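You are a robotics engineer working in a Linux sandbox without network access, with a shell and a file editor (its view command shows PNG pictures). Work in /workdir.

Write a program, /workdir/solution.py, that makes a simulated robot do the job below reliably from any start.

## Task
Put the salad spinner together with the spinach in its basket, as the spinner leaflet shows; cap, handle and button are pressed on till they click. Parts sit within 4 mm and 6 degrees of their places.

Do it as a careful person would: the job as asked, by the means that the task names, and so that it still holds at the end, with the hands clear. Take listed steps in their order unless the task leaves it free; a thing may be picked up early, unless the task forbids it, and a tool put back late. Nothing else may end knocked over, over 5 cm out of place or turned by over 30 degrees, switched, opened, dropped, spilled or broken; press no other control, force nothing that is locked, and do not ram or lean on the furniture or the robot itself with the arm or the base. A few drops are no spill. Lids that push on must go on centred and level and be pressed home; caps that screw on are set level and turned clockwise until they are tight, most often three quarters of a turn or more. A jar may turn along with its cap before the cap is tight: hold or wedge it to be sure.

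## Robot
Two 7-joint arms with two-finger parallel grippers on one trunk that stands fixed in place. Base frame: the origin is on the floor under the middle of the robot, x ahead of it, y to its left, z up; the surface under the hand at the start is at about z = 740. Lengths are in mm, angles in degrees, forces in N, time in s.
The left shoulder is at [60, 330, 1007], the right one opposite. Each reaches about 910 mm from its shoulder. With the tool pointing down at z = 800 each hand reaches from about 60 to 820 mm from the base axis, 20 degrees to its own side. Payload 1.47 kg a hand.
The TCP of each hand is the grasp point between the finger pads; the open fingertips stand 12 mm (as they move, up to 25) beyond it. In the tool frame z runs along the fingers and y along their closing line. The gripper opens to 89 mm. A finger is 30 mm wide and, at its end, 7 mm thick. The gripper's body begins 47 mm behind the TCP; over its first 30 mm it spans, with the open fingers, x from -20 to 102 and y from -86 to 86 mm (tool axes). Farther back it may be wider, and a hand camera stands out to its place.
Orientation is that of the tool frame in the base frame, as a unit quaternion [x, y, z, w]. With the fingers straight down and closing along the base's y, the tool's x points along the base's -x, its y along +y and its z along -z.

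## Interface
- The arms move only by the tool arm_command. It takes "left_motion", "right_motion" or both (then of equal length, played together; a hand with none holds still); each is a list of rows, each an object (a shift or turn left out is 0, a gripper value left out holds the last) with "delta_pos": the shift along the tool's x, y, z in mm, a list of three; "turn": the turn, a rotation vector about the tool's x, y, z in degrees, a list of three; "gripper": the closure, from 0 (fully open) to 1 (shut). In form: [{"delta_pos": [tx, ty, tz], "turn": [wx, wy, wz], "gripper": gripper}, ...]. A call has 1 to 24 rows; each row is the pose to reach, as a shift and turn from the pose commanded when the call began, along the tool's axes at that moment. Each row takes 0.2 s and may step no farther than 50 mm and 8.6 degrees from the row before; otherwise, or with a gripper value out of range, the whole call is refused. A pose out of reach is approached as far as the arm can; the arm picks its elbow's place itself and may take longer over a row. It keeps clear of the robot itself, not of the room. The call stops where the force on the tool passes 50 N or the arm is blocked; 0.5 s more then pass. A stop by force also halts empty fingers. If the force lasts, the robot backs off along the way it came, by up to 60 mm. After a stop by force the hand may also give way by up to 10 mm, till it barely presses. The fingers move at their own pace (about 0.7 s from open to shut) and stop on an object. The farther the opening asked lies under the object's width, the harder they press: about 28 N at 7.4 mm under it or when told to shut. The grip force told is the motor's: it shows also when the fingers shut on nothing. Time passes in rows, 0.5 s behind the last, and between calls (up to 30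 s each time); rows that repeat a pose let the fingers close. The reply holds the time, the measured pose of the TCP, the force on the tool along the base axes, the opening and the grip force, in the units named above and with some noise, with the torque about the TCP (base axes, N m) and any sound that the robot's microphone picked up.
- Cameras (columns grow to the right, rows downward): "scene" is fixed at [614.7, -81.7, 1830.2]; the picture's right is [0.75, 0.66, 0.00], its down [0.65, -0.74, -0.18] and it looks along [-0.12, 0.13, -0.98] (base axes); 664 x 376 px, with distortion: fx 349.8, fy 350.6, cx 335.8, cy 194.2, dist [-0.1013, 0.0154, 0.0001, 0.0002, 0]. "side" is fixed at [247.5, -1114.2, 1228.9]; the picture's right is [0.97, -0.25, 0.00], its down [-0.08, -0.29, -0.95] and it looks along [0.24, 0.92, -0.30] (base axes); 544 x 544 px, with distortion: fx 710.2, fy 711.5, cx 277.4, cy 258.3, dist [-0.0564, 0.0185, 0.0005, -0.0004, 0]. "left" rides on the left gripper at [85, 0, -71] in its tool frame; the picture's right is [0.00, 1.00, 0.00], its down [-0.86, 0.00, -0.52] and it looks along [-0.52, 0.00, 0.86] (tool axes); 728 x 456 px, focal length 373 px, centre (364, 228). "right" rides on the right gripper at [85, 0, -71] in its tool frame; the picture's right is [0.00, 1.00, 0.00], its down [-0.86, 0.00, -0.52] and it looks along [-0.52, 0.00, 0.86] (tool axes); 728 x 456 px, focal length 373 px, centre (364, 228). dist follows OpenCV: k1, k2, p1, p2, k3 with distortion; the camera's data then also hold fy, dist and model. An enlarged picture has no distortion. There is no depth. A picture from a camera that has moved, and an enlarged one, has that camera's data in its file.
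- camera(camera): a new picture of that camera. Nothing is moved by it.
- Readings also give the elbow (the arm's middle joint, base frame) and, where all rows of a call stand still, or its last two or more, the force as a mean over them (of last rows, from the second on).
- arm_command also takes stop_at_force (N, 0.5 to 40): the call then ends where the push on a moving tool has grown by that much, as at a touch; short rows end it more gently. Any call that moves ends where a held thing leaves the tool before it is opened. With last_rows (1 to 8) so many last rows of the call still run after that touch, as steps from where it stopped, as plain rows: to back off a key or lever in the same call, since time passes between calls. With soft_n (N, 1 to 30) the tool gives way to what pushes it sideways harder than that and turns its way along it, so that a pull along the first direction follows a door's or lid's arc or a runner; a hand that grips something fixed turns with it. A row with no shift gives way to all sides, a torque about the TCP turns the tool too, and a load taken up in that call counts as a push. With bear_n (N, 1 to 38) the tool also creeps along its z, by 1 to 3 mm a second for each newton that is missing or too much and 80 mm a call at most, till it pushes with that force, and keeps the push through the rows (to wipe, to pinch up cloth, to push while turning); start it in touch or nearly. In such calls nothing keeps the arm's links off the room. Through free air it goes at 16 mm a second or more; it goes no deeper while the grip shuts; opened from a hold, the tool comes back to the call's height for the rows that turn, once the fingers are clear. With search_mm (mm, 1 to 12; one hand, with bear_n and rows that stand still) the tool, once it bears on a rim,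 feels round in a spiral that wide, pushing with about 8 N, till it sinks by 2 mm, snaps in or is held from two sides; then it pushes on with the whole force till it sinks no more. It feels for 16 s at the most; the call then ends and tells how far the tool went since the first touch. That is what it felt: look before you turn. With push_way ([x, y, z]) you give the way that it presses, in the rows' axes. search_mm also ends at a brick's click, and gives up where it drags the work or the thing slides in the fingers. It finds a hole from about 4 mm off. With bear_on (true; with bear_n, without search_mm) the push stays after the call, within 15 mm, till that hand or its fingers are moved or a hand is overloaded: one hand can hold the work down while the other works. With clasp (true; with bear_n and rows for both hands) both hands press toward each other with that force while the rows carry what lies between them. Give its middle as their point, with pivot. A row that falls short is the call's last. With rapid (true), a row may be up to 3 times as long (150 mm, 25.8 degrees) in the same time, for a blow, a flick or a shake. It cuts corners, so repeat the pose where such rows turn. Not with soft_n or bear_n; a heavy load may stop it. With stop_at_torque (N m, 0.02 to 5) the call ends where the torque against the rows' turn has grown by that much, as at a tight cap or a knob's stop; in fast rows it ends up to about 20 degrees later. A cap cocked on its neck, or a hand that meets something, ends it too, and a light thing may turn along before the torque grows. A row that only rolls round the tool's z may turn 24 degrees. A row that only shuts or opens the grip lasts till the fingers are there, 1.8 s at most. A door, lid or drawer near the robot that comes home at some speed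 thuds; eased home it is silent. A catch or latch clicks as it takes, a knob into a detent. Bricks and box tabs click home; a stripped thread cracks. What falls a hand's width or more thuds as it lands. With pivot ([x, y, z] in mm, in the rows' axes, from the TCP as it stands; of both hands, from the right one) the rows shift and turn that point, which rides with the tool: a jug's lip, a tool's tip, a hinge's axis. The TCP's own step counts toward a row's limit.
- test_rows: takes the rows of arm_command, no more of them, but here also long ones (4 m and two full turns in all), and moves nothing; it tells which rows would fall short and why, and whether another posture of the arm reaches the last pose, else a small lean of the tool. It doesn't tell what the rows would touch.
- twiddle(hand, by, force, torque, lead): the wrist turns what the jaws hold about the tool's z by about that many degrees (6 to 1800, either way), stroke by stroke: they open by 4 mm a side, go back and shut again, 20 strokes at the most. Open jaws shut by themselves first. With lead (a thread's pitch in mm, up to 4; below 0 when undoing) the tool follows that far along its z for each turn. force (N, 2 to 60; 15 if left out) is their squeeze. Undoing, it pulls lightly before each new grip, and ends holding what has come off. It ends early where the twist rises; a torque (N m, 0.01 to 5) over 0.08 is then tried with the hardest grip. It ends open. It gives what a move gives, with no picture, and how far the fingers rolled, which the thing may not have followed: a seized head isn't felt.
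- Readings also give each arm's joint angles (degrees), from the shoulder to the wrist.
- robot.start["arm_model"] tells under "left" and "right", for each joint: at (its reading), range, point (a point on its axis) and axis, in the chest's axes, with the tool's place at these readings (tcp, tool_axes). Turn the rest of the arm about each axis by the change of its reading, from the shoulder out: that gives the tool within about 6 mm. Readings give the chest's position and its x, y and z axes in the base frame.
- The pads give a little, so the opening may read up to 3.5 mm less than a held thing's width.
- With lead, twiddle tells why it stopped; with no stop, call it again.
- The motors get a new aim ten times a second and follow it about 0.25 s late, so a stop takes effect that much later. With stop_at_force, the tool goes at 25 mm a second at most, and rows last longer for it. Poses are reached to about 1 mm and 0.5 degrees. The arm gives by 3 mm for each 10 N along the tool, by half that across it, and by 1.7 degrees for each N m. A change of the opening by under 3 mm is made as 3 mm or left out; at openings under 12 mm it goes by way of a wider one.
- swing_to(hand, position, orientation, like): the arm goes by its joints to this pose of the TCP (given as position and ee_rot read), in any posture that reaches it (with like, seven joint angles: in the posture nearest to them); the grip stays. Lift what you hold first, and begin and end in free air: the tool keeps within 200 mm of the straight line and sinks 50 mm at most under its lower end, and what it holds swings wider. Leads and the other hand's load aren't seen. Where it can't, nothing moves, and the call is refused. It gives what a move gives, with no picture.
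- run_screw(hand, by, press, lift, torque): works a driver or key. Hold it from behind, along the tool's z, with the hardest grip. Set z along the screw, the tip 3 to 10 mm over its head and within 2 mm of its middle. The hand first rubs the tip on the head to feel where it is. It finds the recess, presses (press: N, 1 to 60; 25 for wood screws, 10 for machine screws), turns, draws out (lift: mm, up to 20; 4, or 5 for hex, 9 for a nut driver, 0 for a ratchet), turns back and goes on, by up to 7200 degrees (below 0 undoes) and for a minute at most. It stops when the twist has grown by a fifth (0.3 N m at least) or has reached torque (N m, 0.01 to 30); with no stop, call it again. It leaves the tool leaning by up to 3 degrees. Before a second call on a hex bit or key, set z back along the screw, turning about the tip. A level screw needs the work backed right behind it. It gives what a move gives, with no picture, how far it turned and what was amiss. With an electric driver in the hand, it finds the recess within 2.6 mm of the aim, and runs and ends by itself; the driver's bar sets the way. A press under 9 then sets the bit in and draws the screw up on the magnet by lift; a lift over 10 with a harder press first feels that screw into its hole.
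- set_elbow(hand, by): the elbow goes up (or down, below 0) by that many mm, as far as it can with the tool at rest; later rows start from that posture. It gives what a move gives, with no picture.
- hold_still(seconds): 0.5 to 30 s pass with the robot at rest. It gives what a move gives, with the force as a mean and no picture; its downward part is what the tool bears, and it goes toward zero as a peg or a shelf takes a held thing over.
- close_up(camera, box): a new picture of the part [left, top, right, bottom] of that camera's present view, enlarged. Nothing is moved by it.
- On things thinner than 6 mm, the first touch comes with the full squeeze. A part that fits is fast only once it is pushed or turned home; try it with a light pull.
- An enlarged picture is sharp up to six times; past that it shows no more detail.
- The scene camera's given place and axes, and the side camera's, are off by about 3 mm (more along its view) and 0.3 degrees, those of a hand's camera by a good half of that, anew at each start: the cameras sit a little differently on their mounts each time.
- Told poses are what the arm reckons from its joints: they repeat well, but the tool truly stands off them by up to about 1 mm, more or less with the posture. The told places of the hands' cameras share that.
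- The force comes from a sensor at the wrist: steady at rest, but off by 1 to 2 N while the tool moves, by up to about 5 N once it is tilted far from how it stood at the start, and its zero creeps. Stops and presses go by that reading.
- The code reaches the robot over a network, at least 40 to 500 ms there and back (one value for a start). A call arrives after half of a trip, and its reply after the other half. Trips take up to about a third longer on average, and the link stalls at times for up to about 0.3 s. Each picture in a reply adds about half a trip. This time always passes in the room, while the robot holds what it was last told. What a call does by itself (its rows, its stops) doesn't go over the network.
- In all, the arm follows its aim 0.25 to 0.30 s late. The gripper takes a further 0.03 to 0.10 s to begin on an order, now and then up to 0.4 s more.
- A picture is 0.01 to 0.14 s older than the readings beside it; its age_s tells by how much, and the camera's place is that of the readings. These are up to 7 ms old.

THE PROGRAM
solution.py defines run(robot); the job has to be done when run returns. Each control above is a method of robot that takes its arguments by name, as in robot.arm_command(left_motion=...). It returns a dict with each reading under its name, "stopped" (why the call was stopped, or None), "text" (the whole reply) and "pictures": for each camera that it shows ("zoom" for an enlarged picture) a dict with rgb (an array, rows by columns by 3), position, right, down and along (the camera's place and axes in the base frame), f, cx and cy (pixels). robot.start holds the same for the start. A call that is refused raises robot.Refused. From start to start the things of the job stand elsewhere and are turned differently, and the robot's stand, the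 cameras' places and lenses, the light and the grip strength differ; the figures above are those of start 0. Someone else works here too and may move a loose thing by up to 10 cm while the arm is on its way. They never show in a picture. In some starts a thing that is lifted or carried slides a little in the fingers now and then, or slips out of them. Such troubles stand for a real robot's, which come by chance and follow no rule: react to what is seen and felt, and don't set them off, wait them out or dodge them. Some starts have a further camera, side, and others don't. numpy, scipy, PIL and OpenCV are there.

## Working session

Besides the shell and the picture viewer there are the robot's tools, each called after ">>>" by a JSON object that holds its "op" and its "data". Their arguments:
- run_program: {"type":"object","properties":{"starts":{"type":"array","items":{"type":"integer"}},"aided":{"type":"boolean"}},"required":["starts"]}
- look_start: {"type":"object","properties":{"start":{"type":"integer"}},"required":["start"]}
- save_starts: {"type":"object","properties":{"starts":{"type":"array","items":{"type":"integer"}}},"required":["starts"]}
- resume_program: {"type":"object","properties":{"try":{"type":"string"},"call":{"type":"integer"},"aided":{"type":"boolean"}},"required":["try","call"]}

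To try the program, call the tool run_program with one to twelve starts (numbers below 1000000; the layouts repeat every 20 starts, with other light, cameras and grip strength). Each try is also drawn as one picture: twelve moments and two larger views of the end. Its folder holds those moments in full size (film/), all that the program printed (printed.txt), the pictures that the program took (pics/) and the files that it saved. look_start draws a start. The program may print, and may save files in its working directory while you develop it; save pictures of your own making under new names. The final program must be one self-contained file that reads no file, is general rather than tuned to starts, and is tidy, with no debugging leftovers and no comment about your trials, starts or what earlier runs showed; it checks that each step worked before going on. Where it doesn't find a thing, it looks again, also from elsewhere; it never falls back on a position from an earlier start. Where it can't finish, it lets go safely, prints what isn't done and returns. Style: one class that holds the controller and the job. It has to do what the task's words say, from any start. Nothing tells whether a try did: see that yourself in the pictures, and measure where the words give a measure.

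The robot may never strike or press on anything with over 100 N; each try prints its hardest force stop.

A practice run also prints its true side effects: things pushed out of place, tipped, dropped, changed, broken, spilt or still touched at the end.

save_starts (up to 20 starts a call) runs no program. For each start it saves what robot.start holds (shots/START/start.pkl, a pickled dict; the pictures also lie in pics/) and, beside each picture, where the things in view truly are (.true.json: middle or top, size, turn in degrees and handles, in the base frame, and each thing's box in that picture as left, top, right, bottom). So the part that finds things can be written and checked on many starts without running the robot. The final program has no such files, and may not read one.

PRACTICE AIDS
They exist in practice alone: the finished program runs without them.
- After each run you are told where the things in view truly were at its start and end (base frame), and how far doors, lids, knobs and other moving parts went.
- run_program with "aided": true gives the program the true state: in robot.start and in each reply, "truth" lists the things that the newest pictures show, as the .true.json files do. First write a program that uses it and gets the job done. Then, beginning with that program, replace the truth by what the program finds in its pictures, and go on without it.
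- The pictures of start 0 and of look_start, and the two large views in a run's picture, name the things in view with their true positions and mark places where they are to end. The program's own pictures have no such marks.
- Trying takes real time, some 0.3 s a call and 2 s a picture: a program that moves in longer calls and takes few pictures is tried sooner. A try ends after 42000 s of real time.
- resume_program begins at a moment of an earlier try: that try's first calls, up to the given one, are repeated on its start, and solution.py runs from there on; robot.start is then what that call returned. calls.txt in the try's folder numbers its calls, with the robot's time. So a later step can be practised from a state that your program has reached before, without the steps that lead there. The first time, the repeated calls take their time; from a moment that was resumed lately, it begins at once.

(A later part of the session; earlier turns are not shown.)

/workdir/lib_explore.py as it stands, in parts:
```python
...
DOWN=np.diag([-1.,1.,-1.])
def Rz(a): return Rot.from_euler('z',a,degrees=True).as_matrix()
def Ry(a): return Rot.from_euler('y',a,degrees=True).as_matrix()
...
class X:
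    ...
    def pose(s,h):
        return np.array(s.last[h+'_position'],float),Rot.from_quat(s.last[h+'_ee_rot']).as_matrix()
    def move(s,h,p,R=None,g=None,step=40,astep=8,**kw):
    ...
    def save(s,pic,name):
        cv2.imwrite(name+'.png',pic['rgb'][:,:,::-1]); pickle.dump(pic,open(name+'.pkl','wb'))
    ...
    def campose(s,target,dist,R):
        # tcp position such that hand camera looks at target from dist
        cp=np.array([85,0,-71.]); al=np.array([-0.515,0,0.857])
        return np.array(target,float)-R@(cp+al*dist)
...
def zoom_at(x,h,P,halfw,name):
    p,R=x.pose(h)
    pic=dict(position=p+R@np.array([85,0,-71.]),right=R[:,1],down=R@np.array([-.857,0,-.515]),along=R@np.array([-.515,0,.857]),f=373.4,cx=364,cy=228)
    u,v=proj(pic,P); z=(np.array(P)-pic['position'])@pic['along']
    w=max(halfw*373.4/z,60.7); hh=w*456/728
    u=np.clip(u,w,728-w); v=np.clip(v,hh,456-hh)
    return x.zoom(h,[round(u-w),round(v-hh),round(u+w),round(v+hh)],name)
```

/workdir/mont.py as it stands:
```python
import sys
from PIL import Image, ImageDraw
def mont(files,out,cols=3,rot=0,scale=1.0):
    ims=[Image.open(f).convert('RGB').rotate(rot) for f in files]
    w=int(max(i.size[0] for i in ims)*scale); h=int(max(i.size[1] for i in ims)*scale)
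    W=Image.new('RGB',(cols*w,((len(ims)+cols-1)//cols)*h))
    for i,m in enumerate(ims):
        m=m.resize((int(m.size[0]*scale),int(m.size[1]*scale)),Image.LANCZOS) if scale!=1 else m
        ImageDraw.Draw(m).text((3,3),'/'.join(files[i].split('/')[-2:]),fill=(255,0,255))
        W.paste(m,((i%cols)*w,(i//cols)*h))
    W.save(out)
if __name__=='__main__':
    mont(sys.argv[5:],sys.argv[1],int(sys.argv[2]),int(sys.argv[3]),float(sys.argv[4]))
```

>>> {"op": "run_program", "data": {"starts": [0]}}

```text
start 0: the program ran to its end; ended at 40 s after 32 calls; force stops 0; side effects: none; picture: runs/007_start0/film.png
truly, at the start (base frame, mm): spinner bowl middle [584.0, 96.0, 788.0], turned -92.0 degrees; spinner basket middle [614.0, 298.0, 780.0], turned -90.0 degrees; bunch of fresh spinach middle [659.0, 424.0, 764.0], turned 21.0 degrees; bunch of fresh spinach middle [588.0, 425.0, 764.0], turned -30.0 degrees; bunch of fresh spinach middle [449.0, 229.0, 764.0], turned -46.0 degrees; drive disc middle [480.0, 402.0, 765.0], turned -90.0 degrees; spinner lid middle [601.0, -148.0, 760.0], turned -90.0 degrees; small gear middle [545.0, -300.0, 752.0], turned 61.0 degrees; crank wheel middle [459.0, -154.0, 757.0], turned -159.0 degrees; axle cap middle [655.0, -282.0, 751.0], turned 177.0 degrees; crank handle middle [411.0, -278.0, 755.0], turned -115.0 degrees; brake button middle [459.0, -322.0, 759.0], turned 1.0 degrees; grey tray middle [548.0, -190.0, 745.0], turned -90.0 degrees; grey tray middle [548.0, 350.0, 745.0], turned -90.0 degrees
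truly, at the end (base frame, mm): spinner bowl middle [584.0, 96.0, 788.0], turned -92.0 degrees; spinner basket middle [614.0, 298.0, 780.0], turned -90.0 degrees; bunch of fresh spinach middle [659.0, 424.0, 764.0], turned 21.0 degrees; bunch of fresh spinach middle [588.0, 425.0, 764.0], turned -30.0 degrees; bunch of fresh spinach middle [449.0, 229.0, 764.0], turned -46.0 degrees; drive disc middle [480.0, 402.0, 765.0], turned -90.0 degrees; spinner lid middle [601.0, -148.0, 760.0], turned -90.0 degrees; small gear middle [545.0, -300.0, 752.0], turned 61.0 degrees; crank wheel middle [459.0, -154.0, 757.0], turned -159.0 degrees; axle cap middle [655.0, -282.0, 751.0], turned 177.0 degrees; crank handle middle [411.0, -278.0, 755.0], turned -115.0 degrees; brake button middle [459.0, -322.0, 759.0], turned 1.0 degrees; grey tray middle [548.0, -190.0, 745.0], turned -90.0 degrees; spinner leaflet middle [843.0, 119.0, 873.0], turned -84.0 degrees; grey tray middle [548.0, 350.0, 745.0], turned -90.0 degrees
[ 130.1  112.1 -107.2] err [ 0.1 -1.  -0.1] [-0.001, 1.0, -0.001, -0.001] 2.1 None
[0. 0. 0.] err [-0.1 -1.   0.2] [-0.001, 1.0, 0.0, 0.0] 3.0 None
[0. 0. 0.] err [ 0.  -0.9  0.1] [-0.001, 1.0, 0.0, 0.0] 4.0 None
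[0.2 0.  0. ] err [-0.2 -0.9  0.2] [-0.001, 1.0, 0.0, 0.0] 5.0 None
[0.2 0.  0. ] err [ 0.2 -0.2 -0.2] [-0.001, 1.0, 0.0, 0.0] 5.9 None
[0.2 0.  0. ] err [-0.  -0.3 -0.1] [-0.001, 1.0, 0.0, 0.0] 6.9 None
[0.2 0.  0. ] err [-0.2 -0.3 -0.1] [-0.001, 1.0, 0.0, 0.0] 7.9 None
[0.2 0.  0. ] err [-0.4 -0.3 -0.1] [-0.001, 1.0, 0.0, 0.0] 8.8 None
[0.2 0.  0. ] err [-0.6 -0.3 -0.1] [-0.001, 1.0, 0.0, 0.0] 9.8 None
[ 0.  -0.3  0. ] err [ 0.1 -0.6  0.1] [-0.001, 1.0, 0.0, 0.0] 10.8 None
[ 0.  -0.3  0. ] err [ 0.1 -0.3  0. ] [-0.001, 1.0, 0.0, 0.0] 11.7 None
[ 0.  -0.3  0. ] err [ 0.1 -0.   0. ] [-0.001, 1.0, 0.0, 0.0] 12.7 None
[ 0.  -0.3  0. ] err [0.1 0.3 0. ] [-0.001, 1.0, 0.0, 0.0] 13.7 None
[ 0.  -0.3  0. ] err [ 0.2 -1.2 -0.1] [-0.001, 1.0, 0.0, 0.0] 14.6 None
[ 0.  -0.3  0. ] err [ 0.1 -0.8 -0.2] [-0.001, 1.0, 0.0, 0.0] 15.6 None
[ 0.  0. -5.] err [ 0.1 -0.4 -0.4] [-0.001, 1.0, 0.0, 0.0] 16.5 None
[ 0.  0. -5.] err [-0.  -0.3  0.4] [-0.001, 1.0, 0.0, 0.0] 17.5 None
[ 0.  0. -5.] err [-0.1 -0.3  0.4] [-0.001, 1.0, 0.0, 0.0] 18.5 None
[ 0.  0. -5.] err [-0.1 -0.4 -0.4] [-0.001, 1.0, 0.0, 0.0] 19.4 None
[ 0.  0. -5.] err [-0.1 -0.3  0.4] [-0.001, 1.0, 0.0, 0.0] 21.2 None
[ 0.  0. -5.] err [-0.  -0.1 -0.4] [-0.001, 1.0, 0.0, 0.0] 23.0 None
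[ 0.  0. -5.] err [0.1 0.1 0.1] [-0.001, 1.0, 0.0, 0.0] 24.7 None
[ 0.  0. 30.] err [-0.5 -0.   0.3] [-0.001, 1.0, 0.0, 0.001] 25.7 None
[  0.   0. -30.] err [-0.3 -0.7  0.2] [-0.001, 1.0, 0.0, 0.0] 27.3 None
[ 0.  0. 30.] err [-0.8 -0.4 -0.1] [-0.001, 1.0, 0.0, 0.001] 28.2 None
[  0.   0. -30.] err [-0.4 -0.4 -0.3] [-0.001, 1.0, 0.0, 0.0] 31.0 None
[-101.2  -98.2   85. ] err [-0.8  0.8 -0.3] [-0.002, 1.0, 0.001, 0.003] 32.8 None
[100. 100. -50.] err [ 1. -1.  0.] [-0.001, 1.0, -0.002, -0.001] 34.3 None
[-100. -100.   50.] err [-0.8 -0.4  0. ] [-0.001, 1.0, 0.001, 0.001] 36.1 None
[100. 100. -50.] err [ 0.4 -1.   0.1] [0.0, 1.0, -0.003, 0.001] 37.7 None
[ 0.  -0.6 -0.1]
taken
```

```bash
cd /workdir; D=$(ls -d runs/* | tail -1); head -12 $D/printed.txt
```

```text
[ 130.1  112.1 -107.2] err [ 0.1 -1.  -0.1] [-0.001, 1.0, -0.001, -0.001] 2.1 None
[0. 0. 0.] err [-0.1 -1.   0.2] [-0.001, 1.0, 0.0, 0.0] 3.0 None
[0. 0. 0.] err [ 0.  -0.9  0.1] [-0.001, 1.0, 0.0, 0.0] 4.0 None
[0.2 0.  0. ] err [-0.2 -0.9  0.2] [-0.001, 1.0, 0.0, 0.0] 5.0 None
[0.2 0.  0. ] err [ 0.2 -0.2 -0.2] [-0.001, 1.0, 0.0, 0.0] 5.9 None
[0.2 0.  0. ] err [-0.  -0.3 -0.1] [-0.001, 1.0, 0.0, 0.0] 6.9 None
[0.2 0.  0. ] err [-0.2 -0.3 -0.1] [-0.001, 1.0, 0.0, 0.0] 7.9 None
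[0.2 0.  0. ] err [-0.4 -0.3 -0.1] [-0.001, 1.0, 0.0, 0.0] 8.8 None
[0.2 0.  0. ] err [-0.6 -0.3 -0.1] [-0.001, 1.0, 0.0, 0.0] 9.8 None
[ 0.  -0.3  0. ] err [ 0.1 -0.6  0.1] [-0.001, 1.0, 0.0, 0.0] 10.8 None
[ 0.  -0.3  0. ] err [ 0.1 -0.3  0. ] [-0.001, 1.0, 0.0, 0.0] 11.7 None
[ 0.  -0.3  0. ] err [ 0.1 -0.   0. ] [-0.001, 1.0, 0.0, 0.0] 12.7 None
```

```bash
cd /workdir; cat > t4.py <<'E'
import pickle,numpy as np,cv2
from PIL import Image
rows=[]
for s in range(8):
    d=pickle.load(open(f'shots/{s}/start.pkl','rb'))
    rows.append(np.hstack([np.hstack([d['pictures'][h]['rgb'][280:340,165:230],d['pictures'][h]['rgb'][280:340,498:563]]) for h in['left','right']]))
im=np.vstack([np.hstack(rows[i:i+2]) for i in range(0,8,2)])
im=cv2.resize(im,None,fx=3,fy=3,interpolation=cv2.INTER_NEAREST)
for i in range(4): im[i*180+36]=(255,0,0)
Image.fromarray(im).save('v.png')
E
python3 t4.py
```

```text
(no output)
```

View /workdir/v.png

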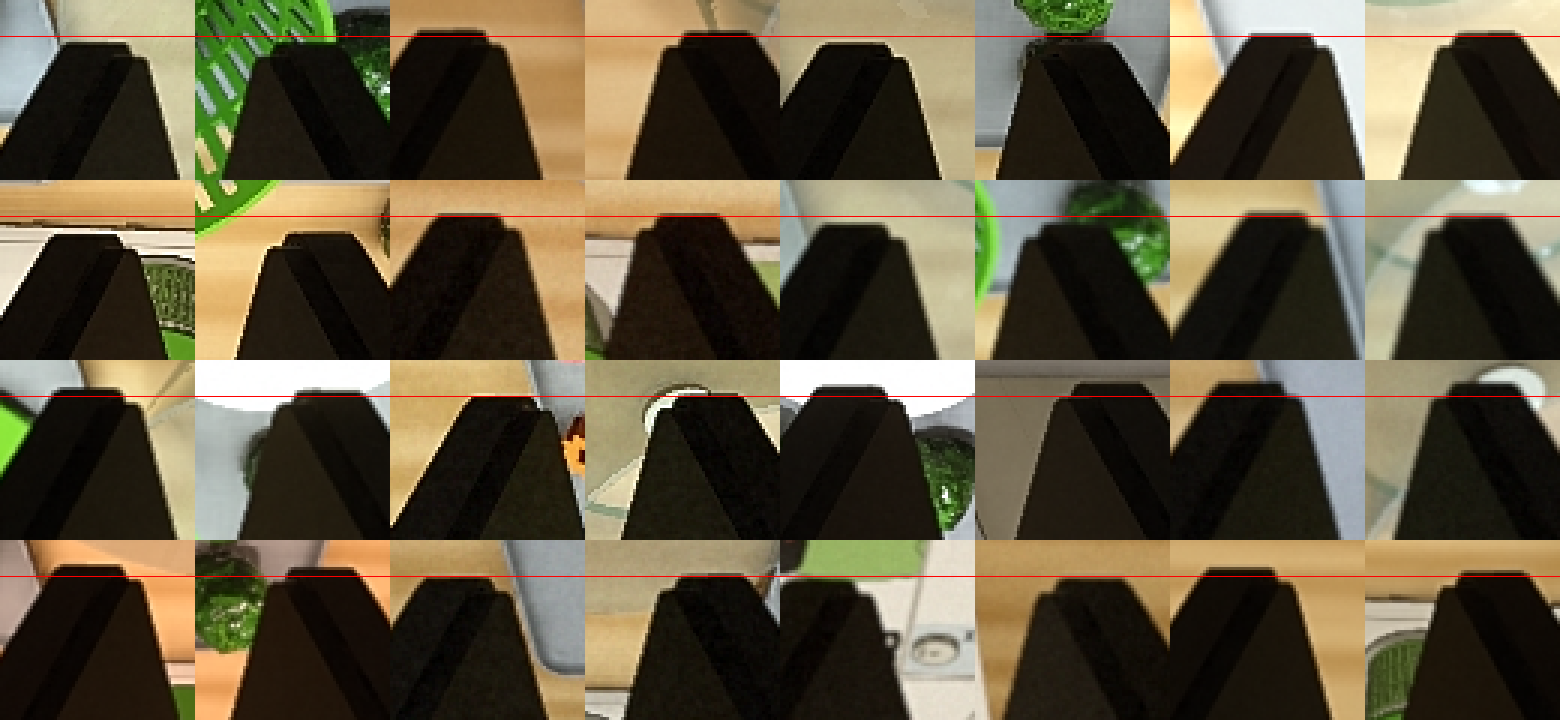

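```bash
mkdir -p /workdir/src; cd /workdir; cat > src/a_geometry.py <<'E'
from types import SimpleNamespace as Record

import cv2
import numpy as np
from scipy import ndimage
from scipy.spatial.transform import Rotation

# ------------------------------------------------------------------ geometry

X, Y, Z = np.eye(3)


def unit(v):
    return v / np.maximum(np.linalg.norm(v, axis=-1, keepdims=True), 1e-12)


def turn(vector):
    """Rotation matrix of a rotation vector in degrees."""
    return Rotation.from_rotvec(vector, degrees=True).as_matrix()


def turn_of(matrix):
    return Rotation.from_matrix(matrix[:3, :3]).as_rotvec(degrees=True)


def frame(place=(0, 0, 0), axes=np.eye(3)):
    pose = np.eye(4)
    pose[:3, :3], pose[:3, 3] = axes, place
    return pose


def upright(place, yaw=0.0):
    return frame(place, turn(yaw * Z))


def inverse(pose):
    return frame(-pose[:3, :3].T @ pose[:3, 3], pose[:3, :3].T)


def apply(pose, points):
    return np.asarray(points, float) @ pose[:3, :3].T + pose[:3, 3]


def shifted(pose, by):
    return frame(pose[:3, 3] + by, pose[:3, :3])


def bearing(v):
    return np.degrees(np.arctan2(v[1], v[0]))


def heading(angle):
    return np.array([np.cos(np.radians(angle)), np.sin(np.radians(angle)), 0.0])


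def wrap(angle, period=360.0):
    return (angle + period / 2) % period - period / 2


def lean(pose):
    """Angle between a thing's own axis and the vertical."""
    return np.degrees(np.arccos(np.clip(pose[2, 2], -1, 1)))


def apart(a, b):
    """Level distance between two poses."""
    return np.linalg.norm(a[:2, 3] - b[:2, 3])
E
cat > src/b_shapes.py <<'E'


# -------------------------------------------------------------- shape models

GRAIN = 0.25


def ring(sides, start=0.0):
    return np.array([heading(start + 360 * i / sides)[:2] for i in range(sides)])


def cogs(teeth, root, tip_width, root_width):
    """Outline of a gear of tip radius 1 that has a tooth on its x axis."""
    tooth = np.array([[root, -root_width], [1, -tip_width], [1, tip_width], [root, root_width]])
    return np.vstack([tooth @ turn(360 * i / teeth * Z)[:2, :2].T for i in range(teeth)])


SQUARE = ring(4, 45) * np.sqrt(2)


def loft(profile, outline=ring(48), at=(0, 0), spacing=0.6, solid=True):
    """A body swept from an outline, scaled by a profile of (radius, height) that runs up its outside.

    It holds points along all edges of its mesh with the normals of the two faces that meet there,
    and a raster of its section for tests of what it hides."""
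    profile, centre = np.array(profile, float), np.array([*at, 0.0])
    grid = np.dstack([profile[:, :1] * outline[:, 0], profile[:, :1] * outline[:, 1],
                      np.repeat(profile[:, 1:], len(outline), 1)])
    beside = np.roll(grid, -1, 1)
    normals = unit(np.cross(beside[1:] - grid[:-1], grid[1:] - beside[:-1]))
    edges = [(grid[1:-1], beside[1:-1], normals[:-1], normals[1:]),
             (grid[:-1], grid[1:], np.roll(normals, 1, 1), normals)]
    start, end, one, other = (np.vstack([e[k].reshape(-1, 3) for e in edges]) for k in range(4))
    count = np.ceil(np.linalg.norm(end - start, axis=1) / spacing).astype(int)
    edge = np.repeat(np.arange(len(count)), count)
    share = np.concatenate([(np.arange(n) + 0.5) / max(n, 1) for n in count])[:, None]
    floor = profile[:, 1].min()
    corners = np.round((profile - [0, floor]) / GRAIN).astype(np.int32)
    section = cv2.fillPoly(np.zeros(corners.max(0)[::-1] + 2, np.uint8), [corners], int(solid))
    dense = np.vstack([np.linspace(a, b, 12) for a, b in zip(outline, np.roll(outline, -1, 0))])
    return Record(points=start[edge] + share * (end - start)[edge] + centre, along=unit(end - start)[edge],
                  one=one[edge], other=other[edge], centre=centre, floor=floor,
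                  section=cv2.erode(section, np.ones((3, 3), np.uint8)) > 0,
                  angles=np.arctan2(dense[:, 1], dense[:, 0]), radii=np.linalg.norm(dense, axis=1))


def inside(body, points):
    local = points - body.centre
    row = np.round((local[..., 2] - body.floor) / GRAIN).astype(int)
    reach = np.hypot(local[..., 0], local[..., 1])
    near = (row >= 0) & (row < body.section.shape[0]) & (reach < body.section.shape[1] * GRAIN * body.radii.max())
    scale = np.interp(np.arctan2(local[near][:, 1], local[near][:, 0]), body.angles, body.radii, period=2 * np.pi)
    column = np.minimum(np.round(reach[near] / scale / GRAIN).astype(int), body.section.shape[1] - 1)
    near[near] = body.section[row[near], column]
    return near


def fingertip(opening):
    """How far the fingertips stand beyond the TCP."""
    return np.sqrt(55.0 ** 2 - (opening / 2 - 9) ** 2) - 30.0


def finger_boxes(opening):
    """The finger on the tool's +y side as boxes (low corner, high corner)."""
    half, tip = opening / 2, fingertip(opening)
    return np.array([[[-15.5, half, tip - 40], [15.5, half + 6.5, tip]],
                     [[-9, half + 6, tip - 55], [9, half + 14, tip - 8]],
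                     [[-14, half + 1, tip - 75], [14, half + 17, tip - 40]]])


def hidden(view, points, bodies):
    """Which points the given (shape, pose) pairs or the fingers hide from a view."""
    steps = np.concatenate([np.arange(0.8, 20, 0.8), np.arange(20, 130, 1.8)])
    rays = points[:, None] + unit(view.origin - points)[:, None] * steps[:, None]
    covered = np.zeros(len(points), bool)
    for shape, pose in bodies:
        local = apply(inverse(pose), rays)
        for body in shape:
            covered |= inside(body, local).any(1)
    return covered | behind_fingers(view, points)


def behind_fingers(view, points, margin=1.2):
    covered = np.zeros(points.shape[:-1], bool)
    if view.tool is None:
        return covered
    eye = apply(inverse(view.tool), view.origin)
    way = apply(inverse(view.tool), points) - eye + 1e-6
    for box in finger_boxes(view.opening):
        for side in (1, -1):
            low, high = np.sort(box * [1, side, 1], 0)
            a, b = (low - margin - eye) / way, (high + margin - eye) / way
            enter, leave = np.minimum(a, b).max(-1), np.maximum(a, b).min(-1)
            covered |= (enter < leave) & (enter < 1) & (leave > 0)
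    return covered


def contour(view, shape, pose, others=(), most=500):
    """The points of a shape's outlines and creases that a view shows, and their directions."""
    eye = apply(inverse(pose), view.origin)
    points, along = [], []
    for body in shape:
        sight = unit(eye - body.points)
        a, b = (sight * body.one).sum(1), (sight * body.other).sum(1)
        sharp = (body.one * body.other).sum(1) < 0.78
        keep = (a * b < 0) | (sharp & (a > 0.1) & (b > 0.1))
        points.append(body.points[keep])
        along.append(body.along[keep])
    points, along = np.vstack(points), np.vstack(along)
    shown = np.flatnonzero(in_picture(view, project(view, apply(pose, points)), 6))
    shown = shown[np.linspace(0, len(shown) - 1, min(len(shown), most)).astype(int)]
    shown = shown[~hidden(view, apply(pose, points[shown]), [(shape, pose), *others])]
    return points[shown], along[shown]
E
cat > src/d_vision.py <<'E'


# -------------------------------------------------------------------- vision

def make_view(picture, tool=None, opening=0.0):
    """A picture with its camera; for a hand's camera also the tool's pose and the opening."""
    u, _, vt = np.linalg.svd(np.array([picture[k] for k in ('right', 'down', 'along')]))
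    return Record(rgb=np.ascontiguousarray(picture['rgb'][..., :3], np.float32), axes=u @ vt,
                  origin=np.array(picture['position'], float), tool=tool, opening=opening,
                  focal=np.array([picture['f'], picture.get('fy', picture['f'])]),
                  centre=np.array([picture['cx'], picture['cy']]) - 0.5,
                  dist=picture.get('dist'), tensors={})


def project(view, points):
    local = (points - view.origin) @ view.axes.T
    flat = local[..., :2] / np.maximum(local[..., 2:], 1.0)
    if view.dist is not None:
        r2 = np.minimum((flat ** 2).sum(-1, keepdims=True), 2.5)
        flat = flat * (1 + view.dist[0] * r2 + view.dist[1] * r2 ** 2)
    return flat * view.focal + view.centre


def in_picture(view, pixels, border=1):
    rows, columns = view.rgb.shape[:2]
    return ((pixels >= border) & (pixels <= [columns - 1 - border, rows - 1 - border])).all(-1)


def pixels_per_mm(view, point):
    return view.focal[0] / max((point - view.origin) @ view.axes[2], 1.0)


def sample(image, pixels):
    """Bilinear samples of an image at pixels of any shape."""
    flat = pixels.reshape(-1, 2).astype(np.float32)
    padded = np.resize(flat, (-(-len(flat) // 1024), 1024, 2)) if len(flat) else np.zeros((1, 1024, 2), np.float32)
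    values = cv2.remap(image, padded, None, cv2.INTER_LINEAR, borderMode=cv2.BORDER_REPLICATE)
    return values.reshape(-1, *image.shape[2:])[:len(flat)].reshape(*pixels.shape[:-1], *image.shape[2:])


def smooth(view, blur):
    """The picture, blurred, on a scale that gives edges in the shade their due."""
    return cv2.GaussianBlur(16 * np.sqrt(view.rgb + 8), (0, 0), blur)


def tensor(view, blur):
    """Products of the colour gradients: xx, xy, yy."""
    blur = round(max(blur, 0.8) * 4) / 4
    if blur not in view.tensors:
        gy, gx = np.gradient(smooth(view, blur) * blur, axis=(0, 1))
        view.tensors[blur] = np.dstack([(gx * gx).sum(2), (gx * gy).sum(2), (gy * gy).sum(2)]).astype(np.float32)
    return view.tensors[blur]


def edge_normals(view, points, along):
    way = unit(project(view, points + 0.1 * along) - project(view, points))
    return np.stack([-way[..., 1], way[..., 0]], -1)


def edge_score(view, points, along, blur, faint=2.0):
    """How well the picture's edges run along the given ones (about -1 to 1), averaged over the last axis."""
    pixels, n = project(view, points), edge_normals(view, points, along)
    t = sample(tensor(view, blur), pixels)
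    total = t[..., 0] + t[..., 2]
    across = t[..., 0] * n[..., 0] ** 2 + 2 * t[..., 1] * n[..., 0] * n[..., 1] + t[..., 2] * n[..., 1] ** 2
    strength = np.sqrt(total) / (np.sqrt(total) + faint)
    score = strength * (2 * (across / (total + 1e-6)) ** 2 - 0.75) / 1.25
    return np.where(in_picture(view, pixels), score, 0).mean(-1)


def nearest_edges(view, image, pixels, normals, reach):
    """Offset along each normal to the clearest edge within reach, and that edge's strength."""
    offsets = np.arange(-np.ceil(reach) - 2, np.ceil(reach) + 3)
    line = pixels[:, None] + normals[:, None] * offsets[:, None]
    side = 1.5 * normals[:, None, ::-1] * [1, -1]
    colours = (sample(image, line - side) + sample(image, line) + sample(image, line + side)) / 3
    slope = np.linalg.norm(colours[:, 2:] - colours[:, :-2], axis=2) / 2
    before, middle, after = slope[:, :-2], slope[:, 1:-1], slope[:, 2:]
    crest = (middle >= before) & (middle > after) & in_picture(view, line[:, 2:-2])
    merit = crest * np.sqrt(middle) * np.exp(-0.7 * (offsets[2:-2] / reach) ** 2)
    row, best = np.arange(len(pixels)), merit.argmax(1)
    a, b, c = before[row, best], middle[row, best], after[row, best]
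    fraction = np.clip(0.5 * (a - c) / np.minimum(a - 2 * b + c, -1e-6), -0.5, 0.5)
    return offsets[2:-2][best] + fraction, b * crest[row, best]


def nudged(pose, change, axes):
    """A pose shifted along and turned about the given axes, at its own origin."""
    return frame(pose[:3, 3] + axes @ change[:3], turn(axes @ change[3:]) @ pose[:3, :3])


def fit(views, shape, guess, spread, others=(), axes=np.eye(3), reach=2.5):
    """Fit a shape to the edges in some views.

    spread: how far the guess may be off (three shifts, three turns, in the given axes); reach: how far
    from the guess, in mm, edges are sought. Returns the pose and the share of the contour that was found."""
    spread = np.maximum(np.array(spread, float), 1e-4)
    images = [smooth(view, 1.0) for view in views]
    change, found = np.zeros(6), 0.0
    for narrowing in (1, 0.7, 0.45, 0.3, 0.2, 0.12, 0.08):
        pose = nudged(guess, change, axes)
        slopes, gaps, trust, spans = [], [], [], []
        for view, image in zip(views, images):
            points, along = contour(view, shape, pose, others)
            if len(points) < 12:
                continue
            world = apply(pose, points)
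            pixels, normals = project(view, world), edge_normals(view, world, along @ pose[:3, :3].T)
            span = max(2.5, reach * narrowing * pixels_per_mm(view, world.mean(0)))
            gap, strength = nearest_edges(view, image, pixels, normals, span)
            probes = [apply(nudged(guess, change + 0.01 * step, axes), points) for step in np.eye(6)]
            slopes.append(np.stack([((project(view, p) - pixels) * normals).sum(1) / 0.01 for p in probes], 1))
            gaps.append(gap)
            trust.append(np.clip((strength - 0.5) / 2.0, 0, 1))
            spans.append(np.full(len(gap), span))
        if not gaps:
            return Record(pose=guess, found=0.0, doubt=spread)
        slopes, gaps, trust, spans = np.vstack(slopes), np.hstack(gaps), np.hstack(trust), np.hstack(spans)
        step = np.zeros(6)
        for cut in (1.5, 1.0, 0.7, 0.7):
            miss = gaps - slopes @ step
            weight = trust * np.clip(1 - (miss / (cut * spans)) ** 2, 0, 1) ** 2 / spans ** 2
            normal = slopes.T @ (slopes * weight[:, None]) + np.diag(spread ** -2)
            step = np.linalg.solve(normal, slopes.T @ (weight * gaps) - change / spread ** 2)
        change += step
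        found = np.mean((np.abs(gaps - slopes @ step) < 0.55 * spans) & (trust > 0.3))
    return Record(pose=nudged(guess, change, axes), found=found, doubt=np.sqrt(np.diag(np.linalg.inv(normal))))
E
cat > dev.py <<'E'
import glob,pickle,json,sys
_src=''.join(open(f).read() for f in sorted(glob.glob('/workdir/src/[a-y]_*.py')))
exec(compile(_src,'/workdir/built.py','exec'))
open('/workdir/built.py','w').write(_src)
np.set_printoptions(precision=2,suppress=True,linewidth=200)
def load(f): return make_view(pickle.load(open(f,'rb')))
def overlay(view,items,others=(),gamma=0.8,s=1):
    im=(255*(view.rgb/255)**gamma).astype(np.uint8)[:,:,::-1].copy()
    if s!=1: im=cv2.resize(im,None,fx=s,fy=s,interpolation=cv2.INTER_CUBIC)
    for shape,pose in items:
        P,_=contour(view,shape,pose,others)
        for q in (project(view,apply(pose,P))+0.5)*s-0.5: cv2.circle(im,(int(round(q[0]*8)),int(round(q[1]*8))),5,(255,0,255),-1,cv2.LINE_AA,3)
    return im
def sheet(ims,out,cols=3,scale=1):
    h=max(i.shape[0] for i in ims); w=max(i.shape[1] for i in ims)
    W=np.zeros((h*((len(ims)+cols-1)//cols),w*cols,3),np.uint8)
    for k,i in enumerate(ims): W[k//cols*h:k//cols*h+i.shape[0],k%cols*w:k%cols*w+i.shape[1]]=i
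    if scale!=1: W=cv2.resize(W,None,fx=scale,fy=scale,interpolation=cv2.INTER_AREA)
    cv2.imwrite(out,W)
E
cp lib_explore.py solution.py; cat >> solution.py <<'E'
def run(robot):
    x=X(robot)
    T={t['name']:np.array(t['centre']) for t in robot.start['truth']}
    log=[]
    def shot(h,P,hw,name):
        pic=zoom_at(x,h,P,hw,name); p,R=x.pose(h); print('MOUNT',h,np.round(R.T@(np.array(pic['position'])-p),2),np.round(np.array(pic['position'])-p-R@[85,0,-71],2))
    for nm,h,sub in [('spinner bowl','left',[(0,0,-30,40),(0,0,10,150)]),('spinner basket','left',[(0,0,-20,40),(0,0,0,140)]),('drive disc','left',[(0,0,2,40),(0,0,-10,110)]),('spinner lid','right',[(0,52,0,35),(0,-42,0,30),(0,0,0,120)]),('crank wheel','right',[(0,0,0,50)]),('small gear','right',[(0,0,0,30)]),('axle cap','right',[(0,0,0,30)]),('brake button','right',[(0,0,0,35)]),('crank handle','right',[(0,0,0,38)])]:
        P=T[nm]; k=nm.split()[1]
        if nm=='spinner lid': x.move('left',[400,330,1040],DOWN)
        s=1 if h=='left' else -1
        big=nm.startswith('spinner') or 'disc' in nm
        for j,(yaw,tilt) in enumerate([(30,22),(30,-25),(110,0),(200,0)]):
            R=Rz(s*yaw)@Ry(tilt)@DOWN
            p=x.campose(P,280 if big else 215,R)
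            if j==0: x.move(h,[p[0],p[1],960],Rz(s*110)@DOWN); x.move(h,[p[0],p[1],960],R)
            x.move(h,p,R)
            for i,(a,b,c,hw) in enumerate(sub): shot(h,P+[a,b,c],hw,f'{k}_{j}_{i}')
        p,R=x.pose(h); x.move(h,[p[0],p[1],960])
E
```

```text
(no output)
```

>>> {"op": "run_program", "data": {"starts": [19], "aided": true}}

```text
start 19: the program ran to its end; ended at 182 s after 120 calls; force stops 1, the hardest at 60 N; side effects: none; picture: runs/008_start19/film.png
truly, at the start (base frame, mm): spinner bowl middle [427.0, 81.0, 788.0], turned -79.0 degrees; spinner basket middle [564.0, 298.0, 780.0], turned -90.0 degrees; bunch of fresh spinach middle [610.0, 417.0, 764.0], turned -105.0 degrees; bunch of fresh spinach middle [538.0, 425.0, 764.0], turned -30.0 degrees; bunch of fresh spinach middle [451.0, 253.0, 764.0], turned -104.0 degrees; drive disc middle [430.0, 402.0, 765.0], turned -90.0 degrees; spinner lid middle [551.0, -148.0, 760.0], turned -90.0 degrees; small gear middle [607.0, -277.0, 752.0], turned 6.0 degrees; crank wheel middle [403.0, -139.0, 757.0], turned 135.0 degrees; axle cap middle [477.0, -279.0, 751.0], turned -1.0 degrees; crank handle middle [365.0, -261.0, 755.0], turned -179.0 degrees; brake button middle [554.0, -280.0, 759.0], turned 18.0 degrees; grey tray middle [498.0, -190.0, 745.0], turned -90.0 degrees; grey tray middle [498.0, 350.0, 745.0], turned -90.0 degrees
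truly, at the end (base frame, mm): spinner bowl middle [427.0, 81.0, 788.0], turned -79.0 degrees; spinner basket middle [564.0, 298.0, 780.0], turned -90.0 degrees; bunch of fresh spinach middle [610.0, 417.0, 764.0], turned -105.0 degrees; bunch of fresh spinach middle [538.0, 425.0, 764.0], turned -30.0 degrees; bunch of fresh spinach middle [451.0, 253.0, 764.0], turned -104.0 degrees; drive disc middle [430.0, 402.0, 765.0], turned -90.0 degrees; spinner lid middle [551.0, -148.0, 760.0], turned -90.0 degrees; small gear middle [607.0, -277.0, 752.0], turned 6.0 degrees; crank wheel middle [403.0, -139.0, 757.0], turned 135.0 degrees; axle cap middle [477.0, -279.0, 751.0], turned -1.0 degrees; crank handle middle [365.0, -261.0, 755.0], turned -179.0 degrees; brake button middle [554.0, -280.0, 759.0], turned 18.0 degrees; grey tray middle [498.0, -190.0, 745.0], turned -90.0 degrees; grey tray middle [498.0, 350.0, 745.0], turned -90.0 degrees
None [0.8, 0.0, 0.1] 88.8
move right [ 493.1 -288.3  960. ] -> [492.5, -287.6, 958.8] None [0.2, 0.1, 0.1] 88.8
move right [ 493.1 -288.3  960. ] -> [494.6, -288.6, 960.6] None [0.3, 0.0, -0.3] 88.8
move right [ 493.1 -288.3  865.6] -> [492.2, -288.7, 865.8] None [0.3, 0.1, -0.2] 88.8
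MOUNT right [ 86.22  -0.9  -70.24] [-1.68 -0.08 -0.24]
move right [ 415.4 -243.4  842.8] -> [415.9, -242.8, 842.2] None [0.0, 0.2, -0.2] 88.8
MOUNT right [ 85.23  -0.64 -70.86] [-0.45 -0.47 -0.23]
move right [ 485.8 -254.8  864.3] -> [486.0, -255.1, 864.5] None [0.1, 0.1, 0.0] 88.8
MOUNT right [ 83.98  -0.87 -70.51] [-1.17 -0.66 -0.48]
move right [ 501.2 -287.8  864.3] -> [500.6, -287.6, 864.4] None [0.2, 0.2, 0.3] 88.8
MOUNT right [ 84.44   0.86 -70.56] [-0.82 -0.62 -0.45]
move right [ 500.6 -287.6  960. ] -> [500.6, -287.6, 959.8] None [0.2, 0.1, 0.0] 88.8
move right [ 570.1 -289.3  960. ] -> [570.5, -288.9, 959.9] None [0.0, 0.3, 0.2] 88.8
move right [ 570.1 -289.3  960. ] -> [570.6, -289.3, 959.9] None [0.5, 0.2, 0.0] 88.8
move right [ 570.1 -289.3  873.6] -> [569.8, -289.8, 873.7] None [0.6, 0.0, 0.1] 88.8
MOUNT right [ 85.56  -1.04 -69.99] [-1.3  -0.45 -0.71]
move right [ 492.4 -244.4  850.8] -> [491.8, -244.0, 850.4] None [-0.3, 0.1, 0.6] 88.8
MOUNT right [ 85.25  -0.93 -71.01] [-0.66 -0.69 -0.1 ]
move right [ 562.8 -255.8  872.3] -> [562.8, -256.3, 871.5] None [0.3, 0.4, 0.3] 88.8
MOUNT right [ 84.01  -1.51 -71.08] [-1.75 -0.4   0.09]
move right [ 578.2 -288.8  872.3] -> [577.8, -288.8, 872.5] None [0.2, 0.2, 0.1] 88.8
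MOUNT right [ 84.32   0.27 -70.53] [-0.72 -0.03 -0.47]
move right [ 577.8 -288.8  960. ] -> [578.2, -288.6, 959.8] None [0.1, 0.5, 0.1] 88.8
move right [ 381.1 -270.3  960. ] -> [381.3, -270.4, 960.5] None [0.1, 0.2, 0.1] 88.8
move right [ 381.1 -270.3  960. ] -> [381.6, -269.6, 960.8] None [0.3, 0.4, -0.1] 88.8
move right [ 381.1 -270.3  869.6] -> [380.8, -271.4, 869.2] None [0.1, 0.7, -0.4] 88.8
MOUNT right [ 85.8   -0.82 -70.38] [-1.26 -0.22 -0.27]
move right [ 303.4 -225.4  846.8] -> [302.5, -225.4, 846.6] None [0.0, 0.0, 0.3] 88.8
MOUNT right [ 85.35  -0.5  -71.25] [-0.62 -0.22  0.07]
move right [ 373.8 -236.8  868.3] -> [374.7, -236.9, 868.0] None [0.0, 0.1, -0.2] 88.8
MOUNT right [ 84.63  -1.4  -70.8 ] [-1.44  0.15 -0.19]
move right [ 389.2 -269.8  868.3] -> [388.8, -269.1, 867.9] None [0.2, 0.1, 0.0] 88.8
MOUNT right [ 84.29   0.65 -70.87] [-0.89 -0.36 -0.14]
move right [ 388.8 -269.1  960. ] -> [388.9, -269.6, 960.6] None [0.1, 0.1, -0.1] 88.8
```

```bash
cd /workdir; D=runs/008_start19; grep -n -B3 -A3 "stopped" $D/printed.txt | cut -c1-330; grep "MOUNT left" $D/printed.txt | head -24
```

```text
9-move left [447.2  25.4 957. ] -> [426.4, 12.8, 951.2] None [-37.2, -4.7, -3.5] 88.8
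10-MOUNT left [ 85.1   -0.5  -71.14] [0.5  0.02 0.16]
11-MOUNT left [ 85.07  -0.4  -71.14] [0.4  0.02 0.16]
12:move left [482.6 101.2 957. ] -> [424.1, 12.3, 952.0] stopped in row 3 (right hand): the force on the tool passed its limit at 60 N (the readings are from after the stop) (hand on the other arm); the commanded pose is now the measured one [0.3, -0.1, 0.1] 88.8
13-MOUNT left [ 84.73  -3.08 -71.92] [2.73 1.2  1.23]
14-MOUNT left [ 85.07  -2.85 -71.85] [2.63 0.8  1.13]
15-move left [424.1  12.3 960. ] -> [422.8, 11.7, 960.1] None [-0.3, -0.1, -0.2] 88.8
MOUNT left [ 84.78  -0.1  -71.84] [0.5  0.18 0.69]
MOUNT left [ 84.74  -0.1  -71.74] [0.5  0.18 0.59]
MOUNT left [ 84.18  -0.49 -71.67] [ 0.63 -0.19  0.95]
MOUNT left [ 84.26  -0.44 -71.7 ] [ 0.53 -0.19  0.95]
MOUNT left [ 85.1   -0.5  -71.14] [0.5  0.02 0.16]
MOUNT left [ 85.07  -0.4  -71.14] [0.4  0.02 0.16]
MOUNT left [ 84.73  -3.08 -71.92] [2.73 1.2  1.23]
MOUNT left [ 85.07  -2.85 -71.85] [2.63 0.8  1.13]
MOUNT left [ 84.65  -0.09 -71.71] [0.56 0.21 0.53]
MOUNT left [ 84.69  -0.09 -71.8 ] [0.56 0.21 0.63]
MOUNT left [ 8.399e+01 -8.000e-02 -7.181e+01] [0.53 0.23 1.16]
MOUNT left [ 8.375e+01 -1.000e-02 -7.169e+01] [0.73 0.43 1.16]
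MOUNT left [ 85.26  -0.85 -72.28] [0.89 0.04 1.28]
MOUNT left [ 85.41  -0.69 -72.28] [ 0.79 -0.16  1.28]
MOUNT left [ 85.46  -0.11 -71.49] [0.39 0.27 0.49]
MOUNT left [ 8.539e+01  8.000e-02 -7.159e+01] [0.39 0.07 0.59]
MOUNT left [ 85.05  -0.42 -71.96] [ 0.49 -0.21  0.91]
MOUNT left [ 85.12  -0.42 -72.14] [ 0.49 -0.21  1.11]
MOUNT left [ 83.75   0.19 -71.98] [0.51 0.52 1.42]
MOUNT left [ 83.47   0.1  -72.17] [0.71 0.52 1.72]
MOUNT left [ 85.17   0.12 -71.19] [-0.06 -0.21  0.19]
MOUNT left [ 85.11   0.31 -71.18] [-0.26 -0.21  0.19]
MOUNT left [ 85.83   0.47 -71.63] [ 0.94 -0.15  0.63]
MOUNT left [ 85.7    0.53 -71.63] [ 0.84 -0.25  0.63]
```

```bash
cd /workdir
cat > measure.py <<'E'
from dev import *
from scipy.spatial import cKDTree
def arc(r,z,f,n=5): return [(r-f+f*np.cos(a),z-f+f*np.sin(a)) for a in np.linspace(0,np.pi/2,n)]
M={
'wheel':(dict(tip=31,root=28.6,tw=0.75,rw=1.7,h=14,hole=5.3,pr=3.5,px=21,ph=27,pc=2.5,pt=2),
  lambda p:[loft([(0,0),(p.tip,0),(p.tip,p.h),(0,p.h)],cogs(30,p.root/p.tip,p.tw/p.tip,p.rw/p.tip)),loft([(p.hole+2,p.h),(p.hole,p.h),(p.hole,0)],solid=False),
            loft([(p.pr+2,p.h),(p.pr,p.h),(p.pr,p.ph-p.pc),(p.pt,p.ph),(0,p.ph)],at=(p.px,0))]),
'gear':(dict(tip=13.6,root=10.6,tw=0.8,rw=1.7,h=16,sq=4.5),
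  lambda p:[loft([(0,0),(p.tip,0),(p.tip,p.h),(0,p.h)],cogs(12,p.root/p.tip,p.tw/p.tip,p.rw/p.tip)),loft([(p.sq+2,p.h),(p.sq,p.h),(p.sq,0)],SQUARE,solid=False)]),
'cap':(dict(r=9.5,h=15,f=2.01),lambda p:[loft([(0,0),(p.r,0),*arc(p.r,p.h,p.f),(0,p.h)])]),
'button':(dict(r=13,h=30,f=2.5,hz=20,s=9,c=2,cr=7),lambda p:[loft([(0,0),(p.cr,0),(p.s,p.c),(p.s,p.hz),(p.r,p.hz),*arc(p.r,p.h,p.f),(0,p.h)])]),
'handle':(dict(r=11.5,h=36,f=4,z1=19,z2=22.5,s=8.5),lambda p:[loft([(0,0),(p.s,0),(p.s,p.z1),(p.r,p.z2),*arc(p.r,p.h,p.f),(0,p.h)])]),
'lid':(dict(r=88,z0=5,h=9,c=0.8,hole=7.6,sx=-52,so=14.5,si=9.5,sh=25,sc=0.8,ax=42,ar=5,ah=23.5,pr=3.5,ph=33,pc=2.5,pt=2),
  lambda p:[loft([(p.hole,p.z0),(p.r,p.z0),(p.r,p.h-p.c),(p.r-p.c,p.h),(p.hole,p.h),(p.hole,p.z0)],ring(96)),
            loft([(p.so+2,p.h),(p.so,p.h),(p.so,p.sh-p.sc),(p.so-p.sc,p.sh),(p.si,p.sh),(p.si,p.h)],at=(p.sx,0)),
            loft([(p.ar+2,p.h),(p.ar,p.h),(p.ar,p.ah),(p.pr,p.ah),(p.pr,p.ph-p.pc),(p.pt,p.ph),(0,p.ph)],at=(p.ax,0))]),
'disc':(dict(r=75,z0=5,h=8,hr=12,hh=18,jr=7,jh=23,jc=1,sq=4,sh=39,st=2,top=43),
  lambda p:[loft([(0,p.z0),(p.r,p.z0),(p.r,p.h),(p.hr,p.h),(p.hr,p.hh),(p.jr,p.hh),(p.jr,p.jh-p.jc),(p.jr-p.jc,p.jh),(0,p.jh)],ring(96)),
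            loft([(p.sq,p.jh),(p.sq,p.sh),(p.st,p.top),(0,p.top)],SQUARE)]),
'basket':(dict(ro=74,ri=70.5,h=72,hb=66,rb=73,ho=10,hi=5.4,hh=16,f=3),
  lambda p:[loft([(p.ri,p.hb),(p.rb,p.hb),(p.ro,p.h),(p.ri,p.h),(p.ri-1,p.hb)],ring(96)),loft([(p.ho+2,p.f),(p.ho,p.f),(p.ho,p.hh),(p.hi,p.hh),(p.hi,p.f)])]),
'bowl':(dict(ro=86,ri=83.5,h=95,dr=15,dz=3,dh=7,pr=5,ph=24,pc=6,pt=1.5),
  lambda p:[loft([(p.ro-1,p.h-5),(p.ro,p.h),(p.ri,p.h),(p.ri-1,p.h-5)],ring(96),solid=False),loft([(p.dr,p.dz),(p.dr,p.dh),(p.pr,p.dh),(p.pr,p.ph-p.pc),(p.pt,p.ph),(0,p.ph)])]),
}
T={t['name'].split()[1]:t for t in json.load(open('shots/19/pics/000_scene.true.json'))['things']}
def pose0(k):
    t=T[k]; c=np.array(t['centre'])
    if k=='handle':
        R=turn((t['yaw']+90)*Z)@turn(84*Y); return frame(c-R@[0,0,18],R)
    return upright([c[0],c[1],t['foot_top_z'][0]],t['yaw'])
if __name__=='__main__':
    ims=[]
    for k in sys.argv[1:]:
        d,fn=M[k]; sh=fn(Record(**d))
        for f in sorted(glob.glob(f'runs/008_start19/{k}_[01]_?.pkl')):
            v=load(f); ims.append(overlay(v,[(sh,pose0(k))]))
    sheet(ims,'v.png',4,0.66)
E
python3 measure.py wheel gear cap button handle lid
```

```text
(no output)
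```

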